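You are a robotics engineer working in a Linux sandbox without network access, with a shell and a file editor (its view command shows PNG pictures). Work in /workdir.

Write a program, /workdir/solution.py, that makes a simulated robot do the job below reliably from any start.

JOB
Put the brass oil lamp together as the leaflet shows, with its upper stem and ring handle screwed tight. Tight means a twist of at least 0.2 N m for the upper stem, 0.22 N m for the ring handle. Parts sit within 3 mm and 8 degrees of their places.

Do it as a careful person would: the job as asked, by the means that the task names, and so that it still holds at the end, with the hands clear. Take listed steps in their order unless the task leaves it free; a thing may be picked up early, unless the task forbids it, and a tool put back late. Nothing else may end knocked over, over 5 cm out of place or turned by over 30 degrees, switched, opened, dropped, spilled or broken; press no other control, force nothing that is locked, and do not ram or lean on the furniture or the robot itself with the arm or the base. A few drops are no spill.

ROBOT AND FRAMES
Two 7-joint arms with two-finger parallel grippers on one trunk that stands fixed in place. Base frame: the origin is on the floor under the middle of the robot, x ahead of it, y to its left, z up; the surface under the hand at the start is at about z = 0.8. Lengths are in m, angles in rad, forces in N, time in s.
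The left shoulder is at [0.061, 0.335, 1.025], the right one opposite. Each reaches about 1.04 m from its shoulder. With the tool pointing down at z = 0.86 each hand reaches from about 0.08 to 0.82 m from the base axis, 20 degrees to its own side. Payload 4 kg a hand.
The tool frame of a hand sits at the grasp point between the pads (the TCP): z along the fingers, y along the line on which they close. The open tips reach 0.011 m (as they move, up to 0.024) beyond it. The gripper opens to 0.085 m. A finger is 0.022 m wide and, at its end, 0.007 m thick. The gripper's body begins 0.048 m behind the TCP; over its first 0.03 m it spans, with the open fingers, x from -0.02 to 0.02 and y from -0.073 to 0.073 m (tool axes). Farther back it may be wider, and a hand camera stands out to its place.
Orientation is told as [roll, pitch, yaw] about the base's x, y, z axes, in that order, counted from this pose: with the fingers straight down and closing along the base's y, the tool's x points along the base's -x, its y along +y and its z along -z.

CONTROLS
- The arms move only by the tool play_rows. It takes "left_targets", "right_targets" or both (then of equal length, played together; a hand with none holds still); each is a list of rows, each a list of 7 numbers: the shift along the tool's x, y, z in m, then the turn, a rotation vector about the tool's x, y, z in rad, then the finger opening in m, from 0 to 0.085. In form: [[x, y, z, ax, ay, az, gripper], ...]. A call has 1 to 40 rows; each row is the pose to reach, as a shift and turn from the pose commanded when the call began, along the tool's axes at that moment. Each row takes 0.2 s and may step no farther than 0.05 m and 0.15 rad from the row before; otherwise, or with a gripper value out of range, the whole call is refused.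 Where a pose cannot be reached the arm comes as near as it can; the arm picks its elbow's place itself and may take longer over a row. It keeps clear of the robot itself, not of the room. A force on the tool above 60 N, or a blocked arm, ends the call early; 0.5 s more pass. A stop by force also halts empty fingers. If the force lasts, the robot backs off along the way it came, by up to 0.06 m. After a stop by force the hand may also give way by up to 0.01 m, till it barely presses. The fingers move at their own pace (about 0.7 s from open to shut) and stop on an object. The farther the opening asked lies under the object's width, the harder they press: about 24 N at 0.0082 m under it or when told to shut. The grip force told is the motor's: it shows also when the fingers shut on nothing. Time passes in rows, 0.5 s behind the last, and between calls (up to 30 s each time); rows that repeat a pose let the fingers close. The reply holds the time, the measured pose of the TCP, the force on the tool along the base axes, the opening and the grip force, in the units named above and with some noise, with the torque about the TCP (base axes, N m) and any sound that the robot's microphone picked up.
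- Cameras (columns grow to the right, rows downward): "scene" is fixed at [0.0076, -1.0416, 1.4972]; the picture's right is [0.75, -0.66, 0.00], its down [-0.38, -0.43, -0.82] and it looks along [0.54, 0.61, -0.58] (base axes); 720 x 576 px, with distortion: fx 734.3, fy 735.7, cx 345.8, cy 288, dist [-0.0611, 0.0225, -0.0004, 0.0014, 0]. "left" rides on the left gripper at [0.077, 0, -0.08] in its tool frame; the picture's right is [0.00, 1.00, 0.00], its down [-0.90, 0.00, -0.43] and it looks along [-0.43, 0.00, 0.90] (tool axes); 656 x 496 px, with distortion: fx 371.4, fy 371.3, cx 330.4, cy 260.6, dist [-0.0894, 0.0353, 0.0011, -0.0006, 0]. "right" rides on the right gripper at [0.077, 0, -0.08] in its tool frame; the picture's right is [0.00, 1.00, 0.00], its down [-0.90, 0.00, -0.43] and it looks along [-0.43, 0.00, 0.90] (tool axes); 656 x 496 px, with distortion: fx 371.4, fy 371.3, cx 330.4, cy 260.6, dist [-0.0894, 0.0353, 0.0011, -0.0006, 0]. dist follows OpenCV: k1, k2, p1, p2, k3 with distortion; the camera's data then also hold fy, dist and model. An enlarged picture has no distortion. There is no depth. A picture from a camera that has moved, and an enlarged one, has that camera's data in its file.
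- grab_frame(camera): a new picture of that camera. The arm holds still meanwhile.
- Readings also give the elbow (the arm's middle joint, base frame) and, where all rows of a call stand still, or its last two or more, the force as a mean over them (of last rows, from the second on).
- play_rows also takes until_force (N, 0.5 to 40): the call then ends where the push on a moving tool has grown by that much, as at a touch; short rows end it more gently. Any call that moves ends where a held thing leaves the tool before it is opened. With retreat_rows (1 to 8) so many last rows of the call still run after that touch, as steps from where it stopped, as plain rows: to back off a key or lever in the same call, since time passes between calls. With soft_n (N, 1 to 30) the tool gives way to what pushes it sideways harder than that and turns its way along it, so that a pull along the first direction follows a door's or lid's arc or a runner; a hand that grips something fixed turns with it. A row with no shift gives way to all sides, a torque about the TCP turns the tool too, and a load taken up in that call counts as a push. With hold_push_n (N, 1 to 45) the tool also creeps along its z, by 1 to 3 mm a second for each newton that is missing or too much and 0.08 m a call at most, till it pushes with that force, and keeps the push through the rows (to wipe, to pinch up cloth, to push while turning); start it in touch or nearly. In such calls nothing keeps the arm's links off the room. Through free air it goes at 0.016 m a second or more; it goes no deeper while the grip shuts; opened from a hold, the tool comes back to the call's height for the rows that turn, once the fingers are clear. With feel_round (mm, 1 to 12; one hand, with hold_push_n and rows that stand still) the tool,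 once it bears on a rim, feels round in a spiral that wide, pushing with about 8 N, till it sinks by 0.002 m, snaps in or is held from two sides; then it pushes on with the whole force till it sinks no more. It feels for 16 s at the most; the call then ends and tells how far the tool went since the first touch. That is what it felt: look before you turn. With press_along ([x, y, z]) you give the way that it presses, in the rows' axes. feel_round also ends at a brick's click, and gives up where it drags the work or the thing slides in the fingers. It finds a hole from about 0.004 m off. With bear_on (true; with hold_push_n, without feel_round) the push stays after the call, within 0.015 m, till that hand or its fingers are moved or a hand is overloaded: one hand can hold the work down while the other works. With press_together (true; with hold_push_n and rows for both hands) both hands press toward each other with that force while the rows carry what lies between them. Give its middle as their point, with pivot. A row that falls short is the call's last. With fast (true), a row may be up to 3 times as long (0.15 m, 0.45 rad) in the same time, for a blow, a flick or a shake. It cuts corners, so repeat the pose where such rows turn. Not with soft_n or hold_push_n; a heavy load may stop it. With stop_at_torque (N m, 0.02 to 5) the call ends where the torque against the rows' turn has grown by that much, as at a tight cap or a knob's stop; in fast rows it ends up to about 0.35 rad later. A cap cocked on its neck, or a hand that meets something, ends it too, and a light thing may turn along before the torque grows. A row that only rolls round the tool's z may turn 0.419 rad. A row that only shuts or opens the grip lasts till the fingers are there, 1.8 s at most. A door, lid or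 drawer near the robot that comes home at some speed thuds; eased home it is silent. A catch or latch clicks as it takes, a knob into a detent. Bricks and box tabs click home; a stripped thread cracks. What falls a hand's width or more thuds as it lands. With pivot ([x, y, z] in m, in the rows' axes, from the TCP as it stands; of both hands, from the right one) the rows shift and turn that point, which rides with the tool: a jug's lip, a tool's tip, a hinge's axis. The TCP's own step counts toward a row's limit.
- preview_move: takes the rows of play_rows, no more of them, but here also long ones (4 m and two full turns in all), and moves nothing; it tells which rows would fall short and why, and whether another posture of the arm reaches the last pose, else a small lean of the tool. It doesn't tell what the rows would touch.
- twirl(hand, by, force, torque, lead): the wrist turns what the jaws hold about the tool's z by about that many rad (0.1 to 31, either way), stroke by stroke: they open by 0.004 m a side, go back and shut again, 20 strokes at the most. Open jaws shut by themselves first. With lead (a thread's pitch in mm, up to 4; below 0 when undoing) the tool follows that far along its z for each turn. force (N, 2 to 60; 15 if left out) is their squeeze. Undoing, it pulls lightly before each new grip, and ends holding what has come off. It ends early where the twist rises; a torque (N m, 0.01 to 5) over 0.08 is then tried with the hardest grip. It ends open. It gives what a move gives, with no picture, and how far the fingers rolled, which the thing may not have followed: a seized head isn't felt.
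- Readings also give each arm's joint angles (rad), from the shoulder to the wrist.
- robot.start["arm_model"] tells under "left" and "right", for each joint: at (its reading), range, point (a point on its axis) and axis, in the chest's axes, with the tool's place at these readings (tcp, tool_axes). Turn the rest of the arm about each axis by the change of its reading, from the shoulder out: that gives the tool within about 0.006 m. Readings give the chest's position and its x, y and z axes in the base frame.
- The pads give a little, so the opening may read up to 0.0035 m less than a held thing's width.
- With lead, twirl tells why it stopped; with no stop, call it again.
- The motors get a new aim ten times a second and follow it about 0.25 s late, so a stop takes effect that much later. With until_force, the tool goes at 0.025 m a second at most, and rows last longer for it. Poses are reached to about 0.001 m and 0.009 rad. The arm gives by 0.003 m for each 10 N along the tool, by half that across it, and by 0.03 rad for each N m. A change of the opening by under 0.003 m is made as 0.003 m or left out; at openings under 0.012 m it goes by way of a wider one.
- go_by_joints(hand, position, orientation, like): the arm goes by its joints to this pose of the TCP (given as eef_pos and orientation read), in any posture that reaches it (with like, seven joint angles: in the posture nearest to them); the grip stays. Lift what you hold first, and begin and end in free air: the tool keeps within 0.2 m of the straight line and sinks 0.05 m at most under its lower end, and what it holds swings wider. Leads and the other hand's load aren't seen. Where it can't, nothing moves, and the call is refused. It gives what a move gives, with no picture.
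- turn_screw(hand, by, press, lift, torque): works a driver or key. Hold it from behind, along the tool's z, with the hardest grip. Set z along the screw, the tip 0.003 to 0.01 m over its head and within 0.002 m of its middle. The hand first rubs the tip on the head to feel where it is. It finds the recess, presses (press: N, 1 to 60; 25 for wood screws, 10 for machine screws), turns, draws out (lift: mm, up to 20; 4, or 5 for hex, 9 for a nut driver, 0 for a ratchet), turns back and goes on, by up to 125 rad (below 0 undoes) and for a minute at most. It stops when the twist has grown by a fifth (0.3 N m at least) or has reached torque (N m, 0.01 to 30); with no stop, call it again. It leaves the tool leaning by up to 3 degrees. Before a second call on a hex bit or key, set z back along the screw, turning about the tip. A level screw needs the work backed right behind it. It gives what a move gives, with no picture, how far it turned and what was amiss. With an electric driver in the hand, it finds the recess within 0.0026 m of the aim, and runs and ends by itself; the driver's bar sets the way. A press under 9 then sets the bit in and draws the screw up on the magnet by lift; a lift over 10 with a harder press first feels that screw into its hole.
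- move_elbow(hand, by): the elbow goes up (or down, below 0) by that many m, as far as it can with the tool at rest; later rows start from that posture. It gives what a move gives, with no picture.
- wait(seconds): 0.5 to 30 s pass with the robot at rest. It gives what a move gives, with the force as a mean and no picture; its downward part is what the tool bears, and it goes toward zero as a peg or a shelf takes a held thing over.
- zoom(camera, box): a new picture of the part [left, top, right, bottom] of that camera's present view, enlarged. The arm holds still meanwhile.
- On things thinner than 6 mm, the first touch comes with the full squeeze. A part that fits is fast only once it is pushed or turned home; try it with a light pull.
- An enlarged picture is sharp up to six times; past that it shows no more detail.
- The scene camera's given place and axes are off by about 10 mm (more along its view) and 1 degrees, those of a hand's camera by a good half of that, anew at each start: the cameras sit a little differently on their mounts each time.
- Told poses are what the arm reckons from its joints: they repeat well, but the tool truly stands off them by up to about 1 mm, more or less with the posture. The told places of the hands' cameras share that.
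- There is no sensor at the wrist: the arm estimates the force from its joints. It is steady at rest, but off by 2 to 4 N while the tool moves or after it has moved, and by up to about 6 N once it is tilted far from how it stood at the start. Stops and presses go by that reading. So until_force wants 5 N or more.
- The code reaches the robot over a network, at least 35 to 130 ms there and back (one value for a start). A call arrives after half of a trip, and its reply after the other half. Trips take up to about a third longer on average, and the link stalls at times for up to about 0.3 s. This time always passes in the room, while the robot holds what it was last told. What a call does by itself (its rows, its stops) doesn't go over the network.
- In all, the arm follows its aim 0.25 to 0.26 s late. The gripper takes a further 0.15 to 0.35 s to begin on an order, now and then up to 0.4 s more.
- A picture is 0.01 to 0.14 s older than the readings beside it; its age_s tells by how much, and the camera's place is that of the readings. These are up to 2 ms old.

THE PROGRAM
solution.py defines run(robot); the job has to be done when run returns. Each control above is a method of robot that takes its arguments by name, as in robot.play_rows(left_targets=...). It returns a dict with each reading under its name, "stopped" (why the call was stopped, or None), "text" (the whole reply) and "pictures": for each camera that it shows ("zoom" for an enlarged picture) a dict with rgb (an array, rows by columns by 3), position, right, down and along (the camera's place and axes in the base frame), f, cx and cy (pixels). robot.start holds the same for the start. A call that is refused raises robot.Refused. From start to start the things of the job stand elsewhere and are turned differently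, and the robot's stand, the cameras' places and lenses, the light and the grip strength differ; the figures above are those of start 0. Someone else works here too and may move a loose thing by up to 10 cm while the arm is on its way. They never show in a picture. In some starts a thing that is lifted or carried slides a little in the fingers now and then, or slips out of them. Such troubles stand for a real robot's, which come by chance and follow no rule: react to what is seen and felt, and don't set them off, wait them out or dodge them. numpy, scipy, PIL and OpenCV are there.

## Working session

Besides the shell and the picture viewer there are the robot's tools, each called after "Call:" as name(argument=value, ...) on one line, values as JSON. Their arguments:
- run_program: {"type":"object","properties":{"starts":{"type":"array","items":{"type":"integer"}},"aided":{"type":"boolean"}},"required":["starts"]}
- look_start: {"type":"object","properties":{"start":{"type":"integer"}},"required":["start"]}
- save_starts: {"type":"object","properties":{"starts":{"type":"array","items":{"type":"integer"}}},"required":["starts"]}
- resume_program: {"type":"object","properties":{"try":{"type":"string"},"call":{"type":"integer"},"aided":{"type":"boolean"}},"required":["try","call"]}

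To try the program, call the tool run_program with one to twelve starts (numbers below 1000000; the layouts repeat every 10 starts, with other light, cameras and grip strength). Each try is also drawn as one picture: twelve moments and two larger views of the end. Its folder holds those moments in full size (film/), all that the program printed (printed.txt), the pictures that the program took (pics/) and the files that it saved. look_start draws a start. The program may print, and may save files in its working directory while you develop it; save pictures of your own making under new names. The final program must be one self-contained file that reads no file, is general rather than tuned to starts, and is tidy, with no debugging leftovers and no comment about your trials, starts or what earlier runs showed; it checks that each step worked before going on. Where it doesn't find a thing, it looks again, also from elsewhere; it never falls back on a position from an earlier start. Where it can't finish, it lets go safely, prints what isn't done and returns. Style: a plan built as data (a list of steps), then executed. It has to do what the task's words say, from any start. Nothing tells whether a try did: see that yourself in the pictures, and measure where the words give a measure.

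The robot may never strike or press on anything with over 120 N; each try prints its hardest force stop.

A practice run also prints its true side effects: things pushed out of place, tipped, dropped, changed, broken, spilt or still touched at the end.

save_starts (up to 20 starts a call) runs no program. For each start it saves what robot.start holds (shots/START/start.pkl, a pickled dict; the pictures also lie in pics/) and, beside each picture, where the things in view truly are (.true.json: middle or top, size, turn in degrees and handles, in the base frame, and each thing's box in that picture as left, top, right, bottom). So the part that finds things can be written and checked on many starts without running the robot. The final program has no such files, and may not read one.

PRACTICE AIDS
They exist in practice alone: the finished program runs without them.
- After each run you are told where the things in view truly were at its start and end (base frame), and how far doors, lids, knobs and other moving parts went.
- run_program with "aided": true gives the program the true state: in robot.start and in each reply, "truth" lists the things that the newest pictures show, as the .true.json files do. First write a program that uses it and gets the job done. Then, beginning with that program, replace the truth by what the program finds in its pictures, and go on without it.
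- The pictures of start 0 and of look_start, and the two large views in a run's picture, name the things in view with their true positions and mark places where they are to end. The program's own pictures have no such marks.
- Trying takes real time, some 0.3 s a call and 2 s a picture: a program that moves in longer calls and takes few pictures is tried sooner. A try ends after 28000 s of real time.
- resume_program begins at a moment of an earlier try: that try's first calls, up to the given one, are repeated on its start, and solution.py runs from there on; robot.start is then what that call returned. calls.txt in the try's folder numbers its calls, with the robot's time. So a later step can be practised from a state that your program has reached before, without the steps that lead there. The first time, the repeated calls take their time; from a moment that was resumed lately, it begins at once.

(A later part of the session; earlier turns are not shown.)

```bash
cd /workdir && cat src/c_parts.py src/p_steps.py
```

```text
# ---------------------------------------------------------------- the lamp's parts, in mm, each standing upright

@dataclass(eq=False)
class Kind:
    """A sort of part.

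    grips: (width, heading of the closing line in degrees, lowest and highest place that the pads touch).
    turns: how many turns about its axis look alike, 0 for a round part.
    brass: the heights between which it always shows brass.
    rough_grips: further grips, good enough to shift it but not to mount it.
    """
    name: str
    shape: Shape
    grips: list
    turns: int = 0
    flips: bool = False
    count: int = 1
    brass: tuple = (0, 200)
    rough_grips: tuple = ()

    @property
    def height(self):
        return self.shape.high[2]


def font_lofts():
    lofts = [lathe([(4.3, 0), (14.7, 0), (24.4, 6), (27.5, 15.6), (26.5, 24), (25.1, 40), (21.8, 40), (21.8, 6),
                    (7, 6), (7, 34), (4.3, 34)])]
    for quarter in spin(np.arange(4) * np.pi / 2):
        lofts += [apply(quarter, loft) for loft in (
            tube((24, 0, 14.9), (42.5, 0, 13.2), 4.7), tube((42.5, 0, 13.2), (55.5, 0, 21), 4.7),
            lathe([(0, 21), (5.7, 21), (9, 25.2), (9, 40), (5.2, 40), (5.2, 29), (0, 29)], 20,
                  pose(p=CUP_RADIUS * EX)))]
    return lofts


def bar_lofts():
    lofts = [lathe([(4.3, 0), (10, 0), (10, 14.2), (4.3, 14.2)])]
    for x in (SLOT_RADIUS / MM, -SLOT_RADIUS / MM):
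        lofts += [prism(oblong(21.9, 2.8, np.sign(x) * 30.9), 3, 9.2),
                  prism(oblong(5.3, 12.2, x), 0.6, 16, pocket=(oblong(2.35, 8.4, x), 3))]
    return lofts


def ring_lofts():
    around = np.arange(16) * np.pi / 8
    return [lathe([(4.4, 0), (10.9, 0), (10.9, 11.8), (5.9, 18), (0, 18), (0, 10), (4.4, 10)], 24),
            lathe(np.c_[16 + 3.25 * np.cos(around), 3.25 * np.sin(around)], 32, pose(rot(EX * np.pi / 2), UP * 34.9 * MM))]


def shade_lofts():
    half = [(7.6, 12.1), (23.8, 28.3), (26.7, 49.9), (19.9, 65.5)]
    on_edge = pose(np.array([[0.0, 0, 1], [1, 0, 0], [0, 1, 0]]))
    return [prism(half + [(0, 72.5)] + [(-y, z) for y, z in half[::-1]], -0.95, 0.95, on_edge),
            prism(oblong(7.5, 6.05, 0, 6.05), -1.95, 1.95, on_edge)]


CUP_RADIUS, SLOT_RADIUS = 58 * MM, 58 * MM

FOOT = Kind("lamp foot", Shape(lathe(
    [(0, 0), (64.6, 0), (64.8, 3.8), (64.1, 6.2), (52, 13.1), (23, 20), (15.7, 23.7), (16.1, 26.1), (16.3, 27.7),
     (3.6, 27.7), (3.6, 171), (3, 172), (0, 172)], 48)), [(7.8, 0, 90, 110)])
BALUSTER = Kind("baluster", Shape(lathe(
    [(4.4, 0), (13.8, 0), (14, 3.9), (8.9, 7), (14.4, 14), (14.8, 17.6), (8.9, 31), (12.8, 33.8), (13, 38),
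     (4.4, 38)])), [(32.5, 0, 13, 19)])
PAN = Kind("drip pan", Shape(lathe(
    [(4.4, 0), (30, 0), (53.7, 7.6), (54.1, 8.3), (52.8, 8.1), (30, 2), (12.1, 2), (12.1, 15.8), (4.4, 15.8)], 48)),
    [(24.2, 0, 7, 16)])
BEAD = Kind("brass bead", Shape(lathe([(4.4, 0), (9, 0), (13.2, 5), (13.2, 13), (9, 18), (4.4, 18)])),
            [(27, 0, 6, 12)], flips=True)
FONT = Kind("oil font", Shape(*font_lofts()), [(55.4, 45, 15, 24)], turns=4)
WICK = Kind("wick holder", Shape(lathe(
    [(0, 0), (2.7, 0), (4.55, 2), (4.55, 12), (7.75, 12), (7.75, 25.6), (3.3, 28.3), (3.3, 34), (2, 36.5), (0, 36.5)], 24)),
    [(15.8, 0, 13, 25)], count=4, brass=(0, 28))
LID = Kind("font lid", Shape(lathe([(4.4, 0), (25.8, 0), (26, 2.8), (20.2, 7.7), (10, 10), (10, 20), (4.4, 20)])),
           [(20, 0, 12, 20)])
STEM = Kind("upper stem", Shape(lathe(
    [(4, 0), (12.9, 0), (12.9, 16.1), (6.8, 20), (10.5, 27.7), (6.8, 34.2), (11.9, 37), (11.9, 40), (3.75, 40),
     (3.75, 75), (3, 76), (0, 76), (0, 12), (4, 12)], 24)), [(26.2, 0, 7, 16), (7.6, 0, 48, 62)])
BAR = Kind("shade bar", Shape(*bar_lofts()), [(20, 90, 3, 13)], turns=2)
COLLAR = Kind("fluted collar", Shape(
    lathe([(4.8, 1.6), (9.4, 1.6), (14.4, 4.8), (14.4, 11.2), (13.7, 12), (4.8, 12)], 32, flutes=(8, 0.128)),
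    lathe([(4.4, 1), (5.4, 0), (8.9, 0), (8.9, 1.6), (4.4, 1.6)])), [(27, 22.5, 5.5, 11.5), (29, 0, 5.5, 11.5)], turns=8)
RING = Kind("ring handle", Shape(*ring_lofts()), [(22, 90, 3, 11), (22, 0, 2, 10), (6.4, 90, 46, 53)], turns=2,
            rough_grips=((38.5, 0, 34, 36),))
SHADE = Kind("lamp shade", Shape(*shade_lofts()), [(2, 0, 50, 62)], turns=2, count=2, brass=(13, 74))
KINDS = (FOOT, FONT, PAN, BAR, SHADE, LID, STEM, RING, BALUSTER, BEAD, COLLAR, WICK)


@dataclass(eq=False)
class Thing:
    """One part: its pose, the part that bears it once mounted, whether it has gone astray, and the turns that it was screwed."""
    kind: Kind
    T: np.ndarray
    host: "Thing" = None
    lost: bool = False
    wound: float = 0.0

    @property
    def body(self):
        return self.kind.shape, self.T

    @property
    def middle(self):
        return apply(self.T, self.kind.shape.middle)

    @property
    def corners(self):
        return apply(self.T, self.kind.shape.vertices)


# ---------------------------------------------------------------- the gripper, in its tool frame

CAMERA = pose(rot(rotvec(np.array([[0, -0.9026, -0.4305], [1, 0, 0], [0, -0.4305, 0.9026]]))), (0.077, 0.0, -0.081))
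WIDE_OPEN = 0.085


def fingertip(gap):
    """How far beyond the TCP the fingers reach."""
    return np.sqrt(0.05706 ** 2 - (0.0375 - (WIDE_OPEN - gap) / 2) ** 2) - 0.0324


def gripper_boxes(gap):
    """Lower and upper corners of boxes that hold the half of the hand at positive y."""
    tip, y = fingertip(gap) / MM, gap / 2 / MM
    boxes = [((-6.7, y, tip - 5), (6.7, y + 7.5, tip)),
             ((-11, y, tip - 38), (11, y + 7.5, tip - 3.4)),
             ((-8, y, tip - 38), (8, y + 13.5, tip - 12)),
             ((-14, y + 1, tip - 58), (14, y + 32, tip - 36)),
             ((-20, min(y + 1, 7 + y / 3), -48), (20, y + 22, tip - 42)),
             ((-21, -75, -82), (21, 75, -47)),
             ((-54, -30, -122), (0, 30, -78)),
             ((0, -25, -120), (97, 25, -77)),
             ((0, -50, -165), (93, 50, -130)),
             ((-46, -46, -330), (46, 46, -82))]
    return np.moveaxis(np.array(boxes, np.float32), 1, 0) * MM


@functools.cache
def finger_shape(gap_mm, boxes=4):
    """The fingers, or with more of the boxes the whole hand."""
    low, high = gripper_boxes(gap_mm * MM)[:, :boxes] / MM
    return Shape(*[prism(oblong((b[0] - a[0]) / 2 + 1.5, (b[1] - a[1]) / 2 + 0.7, 0, side * (a[1] + b[1]) / 2), a[2], b[2] + 1.5)
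                   for a, b in zip(low, high) for side in (1, -1)])


def open_pads():
    """The two pads of the open hand, with their rounded ends."""
    around = np.linspace(0, np.pi / 2, 6)
    corner = np.c_[5.55 + 5.25 * np.cos(around), 5.35 + 5.25 * np.sin(around)]
    outline = np.r_[[(10.8, -26.9)], corner, corner[::-1] * (-1, 1), [(-10.8, -26.9)]]
    return Shape(*[prism(outline, y, y + 6.75, pose(rot(EX * np.pi / 2))) for y in (42.8, -49.55)])


def fingers_in(view):
    """The fingers that stand in a hand camera's own picture."""
    return [(finger_shape(round(view.gap / MM)), view.tool)]


def hand_room(tools, gap, points, most=30 * MM):
    """For each tool pose, how far the hand stays from the nearest of these points; below zero if it is inside."""
    low, high = gripper_boxes(gap)
    room = np.full(len(tools), most)
    points = points.astype(np.float32)
    for first in range(0, len(tools), 40):
        T = tools[first:first + 40].astype(np.float32)
        local = (points - T[:, None, :3, 3]) @ T[:, :3, :3]
        local[..., 1] = np.abs(local[..., 1])
        k, n = np.nonzero(((local > low.min(0) - most) & (local < high.max(0) + most)).all(-1))
        out = np.maximum(low - local[k, n, None], local[k, n, None] - high)
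        distance = np.sqrt((np.maximum(out, 0) ** 2).sum(-1)) + np.minimum(out.max(-1), 0)
        np.minimum.at(room, first + k, distance.min(-1, initial=most))
    return room


@functools.lru_cache(64)
def hand_corners(gap):
    """Corners and edge middles of the hand's boxes."""
    low, high = gripper_boxes(gap)
    mix = np.array(list(itertools.product((0, 1), (0, 1), (0, 0.5, 1))))
    half = (low[:, None] + (high - low)[:, None] * mix).reshape(-1, 3)
    return np.concatenate([half, half * (1, -1, 1)])


# ---------------------------------------------------------------- the steps

TRIMS = np.array([0, 7, 14, 21]) * MM
BAR_LEAD = 4 * DEG  # tightening the ring handle draws the bar round by about this much


def best_transfer(bench, arms, thing, holds, goals, best=None):
    """The best way for either arm to take a thing to one of these goals, if it is better than the one given."""
    for arm in sorted(arms.values(), key=lambda arm: -SIDE[arm.hand] * thing.middle[1]):
        best = plan_transfer(bench, arm, thing, holds, goals, best.cost - 0.3 if best else np.inf) or best
    note("plan", thing.kind.name, len(holds.turns), len(goals), describe(best))  # dev
    return best


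def put_away(bench, arm):
    """Puts down what an arm holds: where it came from or at a free place."""
    for goal in itertools.chain([Goal(arm.origin[None], 0.035)], table_goals(bench, arm.load)):
        stance = stance_with_load(bench, arm, goal)
        if stance:
            return set_down(bench, arm, stance)
    raise Trouble(f"there is no place to put down the {arm.load.kind.name}")


def set_aside(bench, arms, thing, trim=0.0):
    """Moves a thing to a free place, as upright as one grip can get it, and looks how it lies; tells whether there was a way."""
    goals, roomier = list(table_goals(bench, thing)), bench.trimmed(thing.middle, trim)
    transfer = best_transfer(roomier, arms, thing, grasps(thing.kind, rough=True), goals)
    if not transfer or transfer.place.part[2, 2] < 0.9:
        transfer = best_transfer(roomier, arms, thing, pinches(thing, 40 if trim else 12), goals, transfer)
    if transfer:
        pick(bench, transfer)
        set_down(bench, transfer.arm, transfer.place)
        find_again(bench, arms, thing)
    return bool(transfer)


def take(bench, arms, kind, goal):
    """Gets a part into a hand that can put it at a goal; gives that arm and its stance.

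    Where no grip serves, the part is first laid down more handily, or its neighbours are moved away.
    """
    for arm in (arm for arm in arms.values() if arm.load):
        stance = arm.load.kind is kind and stance_with_load(bench, arm, goal)
        if stance:
            return arm, stance
        put_away(bench, arm)
    for _ in range(4):
        things = sorted((thing for thing in bench.loose if thing.kind is kind), key=lambda thing: -thing.middle[2])
        if not things:
            raise Trouble(f"the {kind.name} is not to be seen")
        for thing in things:
            transfer = best_transfer(bench, arms, thing, grasps(kind), [goal])
            if transfer:
                pick(bench, transfer)
                return transfer.arm, transfer.place
        away = {other: reach_of(other, things[0].middle) for other in bench.loose if other.kind not in (kind, FOOT, SHADE)}
        neighbours = sorted((other for other in away if away[other] < 0.09), key=away.get)
        if not any(set_aside(bench, arms, thing, trim) for trim in TRIMS for thing in things + neighbours):
            break
    raise Trouble(f"there is no way to bring the {kind.name} to its place")


def stand(bench, arms, step):
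    """Stands the foot where a hand can come straight down on the finished lamp."""
    foot = bench.part(FOOT)
    bench.spot = lamp_spot(bench, arms)
    note("spot", bench.spot / MM, foot.T[:3, 3] / MM, bench.edge)  # dev
    for arm in arms.values():
        choose_rest(bench, arm, bench.spot)
    for thing in bench.loose:
        if thing is not foot and reach_of(thing, bench.spot) < FOOT_ROOM and not set_aside(bench, arms, thing):
            raise Trouble(f"the {thing.kind.name} cannot be moved out of the foot's way")
    if np.linalg.norm(foot.T[:3, 3] - bench.spot) > 5 * MM:
        set_down(bench, *take(bench, arms, FOOT, Goal(shifted(YAWS, bench.spot), 0.035)))
    foot.T = pose(p=foot.T[:3, 3])
    check_seats(bench, arms, [foot])
    return foot


def seats(bench, step):
    """The poses in which a step's part may end."""
    host = bench.part(step.host)
    turns = look_alikes(SHADE) if step.kind is SHADE else YAWS
    if step.kind is BAR:
        turns = spin(heading(bench.part(FONT).T) + BAR_LEAD - heading(host.T)) @ look_alikes(FONT)
    return host.T @ shifted(turns, np.array(step.seat) * MM)


def nearest_seat(bench, step, T):
    poses = seats(bench, step)
    return poses[np.argmax((poses[:, :3, :3] * T[:3, :3]).sum((1, 2)))]


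def insert(bench, arm, stance, step):
    """Takes aim with the part that is held over its seat and slides it in; where it meets the rim, it aims a little aside."""
    thing, depth, misses = arm.load, step.depth * MM, 0
    for _ in range(8):
        mouth = nearest_seat(bench, step, stance.part)[:3, 3] + depth * UP
        arm.line(showing_pose(bench, arm, mouth))
        change = sight(bench, arm, bench.part(step.host), mouth)
        if change is None:
            break
        if departure(stance.part, thing, stance.tool @ arm.hold) > 5 * MM:
            raise Trouble(f"the {thing.kind.name} has slid in the fingers")
        if change < 2.5 * MM:
            aside = 0.8 * MM * np.sqrt(misses) * rot(2.4 * misses * UP) @ EX
            if slide_in(arm, stance, shifted(nearest_seat(bench, step, stance.part), aside) @ inv(arm.hold), depth, step.short * MM):
                return
            withdraw(arm)
            misses += 1
    put_away(bench, arm)
    raise Trouble(f"the {thing.kind.name} could not be brought into its seat")


def slot_reach(bench, arms, bars):
    """For each pose of the bar, a cost for how awkwardly the arm on the shades' side gets to its two slots."""
    arm = arms["left" if sum(thing.T[1, 3] for thing in bench.things if thing.kind is SHADE) > 0 else "right"]
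    tools = tool_pose([[(x, 0, 0.095)] for x in (SLOT_RADIUS, -SLOT_RADIUS)], np.array([90, -90]) * DEG, 30 * DEG)
    costs = arm.chain.postures((bars[:, None, None] @ tools).reshape(-1, 4, 4))[1].reshape(len(bars), 2, -1).min(2)
    note("slots", arm.hand, costs.ravel(), [heading(T) / DEG for T in bars])  # dev
    return 2 * np.minimum(costs, 3).sum(1)


def mount(bench, arms, step):
    """Slides a part over its rod or into its socket and lets it settle."""
    poses = seats(bench, step)
    later = slot_reach(bench, arms, poses) if step.kind is BAR else 0.0
    arm, stance = take(bench, arms, step.kind, Goal(poses, (step.depth + 14) * MM, lambda tools: poor_sight(tools) + later))
    thing = arm.load
    carry(bench, arm, stance)
    with contextlib.suppress(Slip):
        insert(bench, arm, stance, step)
    thing.T, thing.host, thing.lost = nearest_seat(bench, step, stance.part), bench.part(step.host), False
    let_go(arm)
    bench.done[step] = thing
    check_seats(bench, arms, [thing])
    return thing


def winding_stance(bench, arms, thing, thread):
    """The arm that best comes straight down on a threaded part while the other braces the lamp, and its stance."""
    hold, goal, options = pose(TOOL_DOWN, thread.height * MM * UP), Goal(thing.T @ look_alikes(thing.kind), 0.0), []
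    for arm in arms.values():
        stance = Stances(bench, arm, thing, goal, hold[None], [thread.span * MM]).best(0)
        if stance:
            brace = bracing(bench, arm.other, thread.brace, stance.tool)
            note("screw", arm.hand, stance.cost, stance.q_back, "brace", brace and brace.cost)  # dev
            options.append((stance.cost + (0.5 * brace.cost if brace else 4), arm, stance))
    if not options:
        raise Trouble(f"no hand can come down on the {thing.kind.name}")
    return min(options, key=lambda option: option[0])[1:]


def screw(bench, arms, step):
    """Screws a part that stands on its thread tight; the bar under the ring handle is kept in line meanwhile."""
    thing, thread = bench.part(step.kind), step.thread
    arm, stance = winding_stance(bench, arms, thing, thread)
    reach_round(bench, arm, thing, stance, [arm, arm.other], 2 * MM)
    start, seat = arm.T, apply(thing.host.T, np.array(step.seat) * MM)
    winder = Winder(arm, thing, thread, seat)
    if hold_still(bench, arm.other, thread.brace) and thing.kind is RING:
        winder.ease()
        line_up_bar(bench, arm.other)
    try:
        tight = winder.wind_home()
    finally:
        turned = spin(heading(arm.T @ inv(start)) if thing.kind.turns else 0.0)
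        thing.T = shifted(pose(thing.T[:3, :3]) @ turned, seat + PITCH * max(winder.turns_left, 0) * UP)
    withdraw(arm.other)
    withdraw(arm)
    if not tight:
        raise Trouble(f"the {thing.kind.name} does not get tight")
    check_seats(bench, arms, [thing])
    if thing.kind is RING and abs(bar_skew(bench)) > 7 * DEG:
        raise Trouble("the bar is out of line")
    thing.kind is RING and note("skew", bar_skew(bench) / DEG)  # dev
    return thing


def finish(bench, arms, step):
    """Takes the hands away and checks the parts that nothing holds down."""
    for arm in arms.values():
        get_ready(bench, arm)
    check_seats(bench, arms, [thing for thing in bench.things if thing.kind in (WICK, BAR, RING, SHADE)])


@dataclass(eq=False)
class Step:
    """One thing to do. Lengths are in mm.

    seat: where the part ends in its host's frame; depth: how far it slides to get there; short: how high over it the fingers open.
    """
    action: callable
    kind: Kind = None
    host: Kind = None
    seat: tuple = None
    depth: float = 0.0
    short: float = 2.0
    thread: Thread = None

    def __str__(self):
        return self.action.__name__ + (f" the {self.kind.name}" if self.kind else "")


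BY_A_CUP = Brace(FONT, [((58, 0, 29), 18, side) for side in range(-40, 41, 10)])
BY_A_SLOT = Brace(BAR, [((58, 0, 8), 24.4, 0), ((58, 12, 8), 10.6, 90), ((58, -12, 8), 10.6, -90)])

PLAN = [
    Step(stand, FOOT),
    Step(mount, BALUSTER, FOOT, (0, 0, 28), 144),
    Step(mount, PAN, FOOT, (0, 0, 66), 106),
    Step(mount, BEAD, FOOT, (0, 0, 82), 90),
    Step(mount, FONT, FOOT, (0, 0, 100), 72),
    *[Step(mount, WICK, FONT, (x, y, 27.6), 12.4) for x, y in ((58, 0), (-58, 0), (0, 58), (0, -58))],
    Step(mount, LID, FOOT, (0, 0, 140), 32),
    Step(mount, STEM, FOOT, (0, 0, 165), 7, short=-1),
    Step(screw, STEM, seat=(0, 0, 160), thread=Thread(26, 26, 32, 0.4, least_twist=0.2, most_twist=0.42, brace=BY_A_CUP)),
    Step(mount, BAR, STEM, (0, 0, 40), 36),
    Step(mount, COLLAR, STEM, (0, 0, 54.2), 21.8),
    Step(mount, RING, STEM, (0, 0, 71.5), 4.5, short=-2.5),
    Step(screw, RING, seat=(0, 0, 66.2), thread=Thread(6.4, 36, 50, 0.08, least_twist=0.22, most_twist=0.38, brace=BY_A_SLOT)),
    *[Step(mount, SHADE, BAR, (x, 0, 3.2), 12.8) for x in (58, -58)],
    Step(finish),
]
```

```bash
cd /workdir && cat src/n_handle.py
```

```text
# ---------------------------------------------------------------- measuring parts in the hand and on the lamp

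SWELL = 0.3 * MM
IN_HAND = (1.5 * MM, 0.6 * MM, 1.5 * MM, 0.015, 0.1, 0.015)
SEATED = (1.5 * MM, 1.5 * MM, 1.5 * MM, 0.04, 0.04, 0.05)
SLIDES = np.array([pose(rot(EY * turn), (x, 0, z)) for x, z, turn in itertools.product((-7 * MM, 0, 7 * MM), (0, 8 * MM), (-0.25, 0, 0.25))])


def standing(thing, shift=2.5 * MM, rise=1 * MM):
    """A guess at a thing that can only have shifted and turned on its spot."""
    return Guess(*thing.body, (shift, shift, rise, 1e-4, 1e-4, 0.1 if thing.kind.turns else 1e-4), swell=SWELL)


def twists(thing):
    """Poses to which a standing thing may have been turned."""
    turns = np.arange(0.15, np.pi / thing.kind.turns, 0.15) if thing.kind.turns else ()
    return [thing.T @ spin(side * turn) for turn in turns for side in (1, -1)]


def fit_again(guess, starts, views, others, drifts):
    """The guess, or one fitted from another of these starts that the pictures bear out clearly better."""
    best = guess
    for T in starts if guess.support < 0.5 else ():
        other = replace(guess, T=T)
        fit([other], views, others, (5, 3, 1.5, 0.8), drifts)
        best = other if other.support > max(best.support, guess.support + 0.08) and other.shown.sum() > 0.5 * guess.shown.sum() else best
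    return best


def departure(before, thing, after):
    """How far a thing's surface has gone from one pose to another, at the most."""
    points = thing.kind.shape.cloud(6 * MM)
    if not thing.kind.turns:
        after = after @ spin(-heading(inv(before) @ after))
    return np.linalg.norm(apply(after, points) - apply(before, points), axis=1).max()


def line_up(bench, thing, held, views):
    """Slides the lamp and the second camera to where two views show its larger parts; a thin rod alone is easily mistaken."""
    parts = [part for part in bench.things if part not in bench.loose and part.kind in (FOOT, PAN, FONT, LID, STEM, BAR)]
    guesses = [standing(part, 0.6 * MM, 0.7 * MM) for part in parts]
    others = bench.bodies([thing, *parts]) + fingers_in(views[0])
    _, drift, slid = fit([held, *guesses], views, others, (5, 3, 1.5, 0.8), (0.0, 2 * MM), 2 * MM)
    note("line up", slid / MM, drift / MM, [guess.support for guess in guesses])  # dev
    if any(guess.clear for guess in guesses):
        bench.slide_lamp(slid)
        views[1].T = shifted(views[1].T, -drift)


def sight(bench, arm, host, mouth):
    """Measures with both cameras how the held thing sits in the fingers and where its host stands.

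    Gives the larger change, or None if the pictures don't show the thing.
    """
    thing, stood = arm.load, host.T
    views = [zoom_on(eye, np.r_[thing.corners, mouth + 0.012 * np.r_[np.eye(3), -np.eye(3)]], 4 * MM) for eye in (arm, arm.other)]
    [keep(v, "sight", kind=thing.kind.name, T=thing.T, tool=arm.T, host=host.kind.name, H=host.T, others=[(t.kind.name, t.T) for t in bench.things if t not in (thing, host)]) for v in views]  # dev
    held, drifts = Guess(*thing.body, IN_HAND, arm.T, SWELL), (0.0, 1.5 * MM)
    if host.kind in (FOOT, STEM):
        line_up(bench, thing, held, views)
    lamp, others = standing(host, 1 * MM, 0.7 * MM), bench.bodies([thing, host]) + fingers_in(views[0])
    fit([held, lamp], views, others, (4, 2.5, 1.5, 0.8, 0.5), drifts)
    if min(held.support, lamp.support) < 0.5:
        note("poor sight", held.borne / held.shown, lamp.borne / lamp.shown)  # dev
        held = fit_again(held, arm.T @ SLIDES @ arm.hold, views, [*others, host.body], drifts)
        lamp = fit_again(lamp, twists(host), views, [*others, (held.shape, held.T)], drifts)
        fit([held, lamp], views, others, (2.5, 1.5, 0.8, 0.5), drifts)
    D = inv(arm.T) @ held.T @ inv(thing.T) @ arm.T  # dev
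    note("sight", thing.kind.name, held.borne / held.shown, D[:3, 3] / MM, rotvec(D[:3, :3]) / DEG, "lamp", lamp.borne / lamp.shown, (lamp.shown / MM).round(), (lamp.T - host.T)[:3, 3] / MM, heading(lamp.T @ inv(host.T)) / DEG)  # dev
    if lamp.shown.sum() > 30 * MM and lamp.support < 0.3:
        check_seats(bench, {eye.hand: eye for eye in (arm, arm.other)}, [host])
        raise Trouble(f"the {host.kind.name} is not where it was")
    if not held.clear:
        return None
    stands = lamp.T if lamp.clear else host.T
    change = max(departure(thing.T, thing, held.T), departure(stood, host, stands))
    arm.hold, thing.T = inv(arm.T) @ held.T, held.T
    bench.slide_lamp((stands - host.T)[:3, 3])
    bench.move(host, stands)
    return change


def astray(bench, arms, things, views):
    """Measures the lamp in these views; gives the things that they don't show in their seats, with how much they show of each."""
    hosts, hands = [thing.host for thing in things], [arm.body for arm in arms.values()]
    shown = [thing for thing in dict.fromkeys([*bench.done.values(), *things]) if thing in things or (thing and thing in hosts)]
    bearers = [thing for thing in shown if thing in hosts or thing.kind in (FOOT, FONT, BAR)]

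    def fitted():
        guesses = {thing: standing(thing, 0.4 * MM) if thing in bearers else Guess(*thing.body, SEATED, swell=SWELL) for thing in shown}
        slid = fit(list(guesses.values()), views, bench.bodies(shown) + hands, (4, 2.5, 1.5, 0.8), 1.5 * MM, 2.5 * MM)[-1]
        note("slid", slid / MM)  # dev
        bench.slide_lamp(slid * any(guesses[thing].clear for thing in bearers))
        return guesses

    guesses = fitted()
    for thing in bearers:
        guess = fit_again(guesses[thing], twists(thing), views, bench.bodies([thing]) + hands, 1.5 * MM)
        if guess.clear and departure(thing.T, thing, guess.T) > 3 * MM:
            note("shoved", thing.kind.name, (guess.T - thing.T)[:3, 3] / MM, heading(guess.T @ inv(thing.T)) / DEG)  # dev
            bench.move(thing, guess.T)
            guesses = fitted()
    [keep(v, "check", others=[(t.kind.name, t.T) for t in bench.things], fitted=[(t.kind.name, g.T) for t, g in guesses.items()]) for v in views]  # dev
    doubtful = {}
    for thing, guess in guesses.items():
        off = apply(guess.T, thing.kind.shape.middle) - thing.middle
        note("check", thing.kind.name, guess.borne / guess.shown, (guess.shown / MM).round(), off / MM, rotvec(guess.T[:3, :3] @ thing.T[:3, :3].T) / DEG)  # dev
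        if guess.clear and thing in bearers:
            bench.move(thing, guess.T)
        if thing in things and not (guess.clear and (thing in bearers or np.linalg.norm(off[:2]) < 4 * MM) and abs(off[2]) < 2.8 * MM):
            doubtful[thing] = guess.shown.max()
    return doubtful


def check_seats(bench, arms, needed):
    """Checks that these parts sit on the lamp, and so do the loosely held ones in sight; looks closer where in doubt."""
    things = [thing for thing in bench.things if thing in needed or (thing.host and thing.kind in (WICK, BAR, SHADE))]
    views = [zoom_on(arm, np.concatenate([thing.corners for thing in things]), 15 * MM) for arm in arms.values()]
    sites = {thing: Site(thing.middle, thing.kind.shape.radius + 0.025, [thing.kind])
             for thing, shown in astray(bench, arms, things, views).items() if thing in needed or shown > 45 * MM}
    examine(bench, arms, list(sites.values()))
    for thing, site in sites.items():
        thing.lost = not site.views or bool(astray(bench, arms, [thing], site.views))
    lost = [thing.kind.name for thing in sites if thing.lost]
    if lost:
        raise Trouble(f"not in its seat: {', '.join(lost)}")


# ---------------------------------------------------------------- taking and putting down

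def creep(arm, goal, pace, force):
    """Goes straight to a pose by so much a row; tells whether a touch stopped it."""
    return arm.line(goal, pace, until_force=force)


def withdraw(arm):
    """Draws a hand straight out of a tight place: upward with its load, or else open and the way it came."""
    stance, arm.stance = arm.stance, None
    if stance and arm.load:
        arm.line(shifted(arm.T, (stance.above - arm.T)[2, 3] * UP), 0.008)
    elif stance:
        arm.fingers(stance.opening)
        arm.line(shifted(arm.T, (stance.back - stance.tool)[:3, 3]), 0.012)


def reach_round(bench, arm, thing, stance, eyes, rise):
    """Brings the open fingers round a thing, after a last look at it."""
    if not arm.other.stance:
        make_way(bench, arm.other)
    arm.fingers(stance.opening)
    travel(bench, arm, stance.q_back)
    arm.line(stance.back)
    guess, views = standing(thing, rise=rise), [zoom_on(eye, thing.corners) for eye in eyes]
    [keep(v, "close", kind=thing.kind.name, T=thing.T) for v in views]  # dev
    guess.slack = (*guess.slack[:5], 0.1 if thing.kind.turns or thing.T[2, 2] < 0.99 else 1e-4)
    fit([guess], views, bench.bodies([thing]) + fingers_in(views[0]), (4, 2.5, 1.5, 0.8), (0.0, 1.5 * MM)[:len(views)])
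    change, moved = guess.T @ inv(thing.T), departure(thing.T, thing, guess.T)
    note("pick", thing.kind.name, arm.hand, guess.borne / guess.shown, (guess.shown / MM).round(), (apply(change, thing.middle) - thing.middle) / MM, heading(change) / DEG)  # dev
    if guess.clear:
        bench.move(thing, guess.T)
    elif thing.host:
        check_seats(bench, {eye.hand: eye for eye in eyes}, [thing])
    else:
        thing.lost = True
    if not guess.clear or moved > 6 * MM:
        raise Trouble(f"the {thing.kind.name} is not where it was")
    arm.line(change @ stance.back)
    arm.stance = stance
    if creep(arm, change @ stance.tool, 5 * MM, 12):
        thing.lost = not thing.host
        raise Trouble(f"the fingers met something on the way to the {thing.kind.name}")


def put_straight_down(bench, arm):
    """Lowers what an arm holds till it touches something, and lets go."""
    start = arm.T
    creep(arm, shifted(start, (bench.table - arm.load.corners[:, 2].min()) * UP), 3 * MM, 7)
    arm.load = None
    arm.fingers(arm.gap + 10 * MM)
    arm.line(shifted(arm.T, (start - arm.T)[:3, 3]))


def pick(bench, transfer):
    arm, thing, stance = transfer.arm, transfer.thing, transfer.pick
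    bench.tried.append((thing.kind, arm.hand, transfer.hold))
    reach_round(bench, arm, thing, stance, [arm], 0.2 * MM)
    arm.fingers(0)
    note("gripped", arm.gap / MM, transfer.width / MM, arm.read("finger_force"))  # dev
    if abs(arm.gap - transfer.width) > 4.5 * MM:
        thing.lost = True
        raise Trouble(f"the fingers missed the {thing.kind.name}")
    arm.load, arm.hold = thing, inv(stance.tool) @ stance.part
    arm.origin, gap = arm.T @ arm.hold, arm.gap
    withdraw(arm)
    if abs(arm.gap - gap) > 1.8 * MM:
        thing.lost = True
        put_straight_down(bench, arm)
        raise Trouble(f"the {thing.kind.name} has slid in the fingers")


def let_go(arm):
    arm.load = None
    withdraw(arm)


def glide(bench, arm, goal):
    """Carries a heavy load to a pose slowly, level and low, so that it does not swing; tells whether there was such a way."""
    space = Space(bench, arm)
    for rise in (0.0, 0.03, 0.06, 0.09):
        corners = [arm.T, *shifted(np.array([arm.T, goal]), rise * UP), goal]
        tools = np.concatenate([between(a, b, 6 * MM, 0.04) for a, b in zip(corners, corners[1:])])
        path = arm.chain.follow(arm.q, tools)
        if path is not None and np.isfinite(arm.chain.strain(path)).all() and space.room(path).min() > 6 * MM:
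            note("glide", rise)  # dev
            arm.rows(tools)
            return True
    return False


def carry(bench, arm, stance):
    make_way(bench, arm.other)
    if not (arm.load.kind is FOOT and glide(bench, arm, stance.above)):
        travel(bench, arm, stance.q_above)
        arm.line(stance.above)


def set_down(bench, arm, stance):
    """Carries the held thing to a place on the table, lowers it till it rests there and lets go."""
    carry(bench, arm, stance)
    arm.stance = stance
    creep(arm, shifted(stance.part @ inv(arm.hold), -1 * MM * UP), 2 * MM, 7)
    arm.load.T = stance.part
    let_go(arm)


def stance_with_load(bench, arm, goal):
    """The best way to put down at a goal what an arm holds, as it holds it; or None."""
    return Stances(bench, arm, arm.load, goal, inv(arm.hold)[None], [arm.gap]).best(0)


# ---------------------------------------------------------------- sliding a part into its seat

def poor_sight(tools):
    """A cost for tool poses whose camera looks upward, or along the line on which the other hand's camera looks."""
    along = tools[..., :3, :3] @ unit(-CAMERA[:3, 3])
    return ramp(np.abs(along[..., 1]), 0.65, 0.9) + 0.6 * ramp(along[..., 2], -0.1, 0.3)


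def showing_pose(bench, arm, mouth):
    """The nearest free pose beside the present one at which the held thing does not hide mouth from the hand's camera."""
    own = np.r_[apply(arm.hold, arm.load.kind.shape.cloud(3 * MM)), finger_shape(round(arm.gap / MM)).cloud(3 * MM)]
    ways = spin(np.arange(12) * np.pi / 6)[:, :3, 0]
    space = Space(bench, arm)
    for T in shifted(arm.T, np.concatenate([[np.zeros(3)], *(ways * r for r in np.arange(0.01, 0.09, 0.006))])):
        local = apply(inv(T), mouth) - CAMERA[:3, 3]
        if angle_between(own - CAMERA[:3, 3], local).min() * np.linalg.norm(local) > 11 * MM:
            path = arm.chain.follow(arm.q, between(arm.T, T, 0.015))
            if path is not None and space.room(path).min() > 5 * MM:
                return T
    return arm.T


def feel_for_mouth(arm):
    """Has a part that bears on the rim of its seat feel round for the way in; tells whether it sank."""
    height = arm.T[2, 3]
    arm.play(np.zeros((2, 6)), hold_push_n=5, feel_round=3, press_along=(-arm.T[2, :3]).tolist())
    note("felt", (arm.T[2, 3] - height) / MM)  # dev
    return arm.T[2, 3] < height - 2 * MM


def slide_in(arm, stance, tool, depth, short):
    """Lowers the held part by depth towards the tool pose at which it is seated, stopping short of it; tells whether it went in."""
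    arm.line(shifted(tool, (depth + 10 * MM) * UP), 0.01)
    arm.stance = stance
    arm.line(shifted(tool, (depth + 4 * MM) * UP), 2 * MM)
    note("over", (arm.T - tool)[:3, 3] / MM - (0, 0, depth / MM + 4))  # dev
    touched = creep(arm, shifted(tool, max(depth - 8 * MM, short) * UP), 1 * MM, 6)
    note("entry", touched, (arm.T - tool)[:3, 3] / MM - (0, 0, depth / MM))  # dev
    if touched and arm.load.kind is SHADE:
        keep(arm.other.zoom(arm.load.T[:3, 3], 0.03), "watch")  # dev
        touched = not feel_for_mouth(arm)
        tool = shifted(tool, (arm.T - tool)[:3, 3] * (1, 1, 0))
    if not touched and (arm.T - tool)[2, 3] > short + 1 * MM:
        touched = creep(arm, shifted(tool, short * UP), 3 * MM if depth > 20 * MM else 1 * MM, 10)
        note("slide", touched, (arm.T - tool)[:3, 3] / MM)  # dev
    keep(arm.other.zoom(arm.load.middle, 0.04), "watch")  # dev
    return not touched or (arm.T - tool)[2, 3] < min(short + 4 * MM, depth - 4 * MM)


# ---------------------------------------------------------------- screwing

PITCH, THREAD_TURNS = 1.25 * MM, 4.0


@dataclass
class Brace:
    """How the free hand holds the lamp from the side.

    grips: (place in mm, width in mm, heading from which the hand comes in degrees).
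    """
    kind: Kind
    grips: list


@dataclass
class Thread:
    """How a part is screwed. Lengths are in mm, twists in N m.

    width: what the pads hold; span: what the open fingers turn round; height: the TCP's over the part's underside;
    pace: the roll in each row while the part runs free.
    """
    width: float
    span: float
    height: float
    pace: float
    least_twist: float
    most_twist: float
    brace: Brace


class Winder:
    """A hand that stands over a threaded part with its open fingers round it, and follows it down to its seat."""

    def __init__(self, arm, thing, thread, seat):
        self.arm, self.thing, self.thread = arm, thing, thread
        self.axis, self.lowest = arm.T[:2, 3], seat[2] + thread.height * MM

    @property
    def turns_left(self):
        return THREAD_TURNS - self.thing.wound

    def stroke(self, grip, by, pace, limit):
        """Grips, rolls clockwise (or back, if by is below 0) and opens again; tells whether a twist of limit stopped the roll."""
        arm = self.arm
        if arm.roll_left < min(by + 0.4, np.pi - 0.3):
            arm.roll(-np.pi, 0.4)
            arm.line(pose(arm.T[:3, :3], (*self.axis, self.lowest + PITCH * max(self.turns_left, 0))))
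        arm.fingers(grip)
        if abs(arm.gap - self.thread.width * MM) > 4.5 * MM:
            raise Trouble("the fingers have lost the part that they turn")
        start = arm.T
        stopped = arm.roll(min(by, arm.roll_left - 0.4), pace, stop_at_torque=limit)
        turned = angle_between(start[:3, 0], arm.T[:3, 0])
        self.thing.wound += np.sign(by) * turned / (2 * np.pi)
        if turned > 2.4:
            self.axis = (start + arm.T)[:2, 3] / 2
        moment, gap, force, z = arm.read("moment")[2], arm.gap, arm.read("finger_force"), arm.T[2, 3]  # dev
        arm.fingers(arm.stance.opening)
        note("wring", by, limit, stopped, turned, "twist", moment - arm.read("moment")[2], self.axis / MM, (z - self.lowest) / MM, "wound", self.thing.wound, gap / MM, force)  # dev
        spy(arm)  # dev
        return stopped

    def ease(self):
        """Undoes the part by a quarter turn if it has been wound home before."""
        if self.turns_left < 0.3:
            self.thing.wound = THREAD_TURNS
            self.stroke(0.0, -np.pi / 2, 0.04, 2 * self.thread.most_twist)

    def holds(self, twist):
        """Gives a short turn with the hardest grip; tells whether the part stood up to this twist."""
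        return self.stroke(0.0, 0.6, 0.03, twist)

    def tighten(self):
        """Turns a seated part as tight as the pads can without harm; tells whether that is well over what is needed."""
        enough, most = self.thread.least_twist + 0.05, self.thread.most_twist
        return self.holds(enough) and (self.holds(most) or (self.turns_left < -0.15 and self.holds(enough)))

    def wind_home(self):
        """Turns the part by half turns with a light grip till it seats, then tightens it; tells whether it got tight.

        The arm's estimate of the twist wanders, so a stop counts only near the thread's end or if it comes again and again.
        """
        thread, stalls = self.thread, 0
        for _ in range(24):
            before = self.turns_left
            stopped = self.stroke((thread.width - 3) * MM, np.pi, thread.pace, thread.least_twist + 0.05)
            stalls = stalls + 1 if before - self.turns_left < 0.05 else 0
            if (self.turns_left < (0.2 if stopped else -0.1) or stalls > 2) and self.tighten():
                return True
        return False


def bracing(bench, arm, brace, winding):
    """The best stance in which an arm can brace the lamp clear of a hand that rolls at the pose winding, or None."""
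    thing, rows = bench.part(brace.kind), []
    for (place, width, side), tilt in itertools.product(brace.grips, (-45, -60, -75, 70, 80, 90, 100)):
        tips = tool_pose(np.multiply(place, MM), side * DEG + np.pi * (tilt > 0), tilt * DEG)
        rows.append((tips @ pose(p=(6 * MM - fingertip(width * MM)) * UP), width * MM, abs(abs(tilt) - 90) / 90 + abs(side) / 300))
    holds = Holds(*map(np.array, zip(*rows)), look_alikes(thing.kind)).fitting(thing.kind)
    swept = np.concatenate([apply(winding @ turn, hand_corners(0.055)) for turn in spin(np.arange(72) * 5 * DEG)])
    holds = holds[hand_room(thing.T @ holds.poses, 0.04, swept) > 8 * MM]
    stances = Stances(bench, arm, thing, Goal(thing.T @ holds.turns, 0.0), holds.poses, holds.widths + 3 * MM)
    found = [replace(stance, cost=stance.cost + cost) for n, cost in enumerate(holds.costs) if (stance := stances.best(n))]
    return min(found, key=lambda stance: stance.cost, default=None)


def hold_still(bench, arm, brace):
    """Has a hand hold a part of the lamp so that it neither rattles nor turns along; tells whether there was a way to."""
    stance = bracing(bench, arm, brace, arm.other.T)
    note("steady", stance and (stance.cost, stance.tool[:3, 2], stance.tool[2, 0], stance.opening))  # dev
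    if stance:
        reach_round(bench, arm, bench.part(brace.kind), stance, [arm], 0.2 * MM)
        arm.fingers(0)
        note("braced", arm.gap / MM, arm.read("finger_force"), arm.read("force"))  # dev
    return bool(stance)


def bar_skew(bench):
    """By how much the bar is turned from the nearest two of the font's arms."""
    return wrap(4 * heading(bench.part(BAR).T @ inv(bench.part(FONT).T))) / 4


def line_up_bar(bench, arm):
    """Has the hand that holds the bar turn it in line with the font's arms."""
    bar, start = bench.part(BAR), arm.T
    note("skew", bar_skew(bench) / DEG)  # dev
    turns = spin(np.linspace(0, -bar_skew(bench), 2 + int(abs(bar_skew(bench)) / 0.03))[1:])
    arm.rows(bar.T @ turns @ inv(bar.T) @ start, until_force=8)
    bench.move(bar, bar.T @ spin(heading(arm.T @ inv(start))))
```

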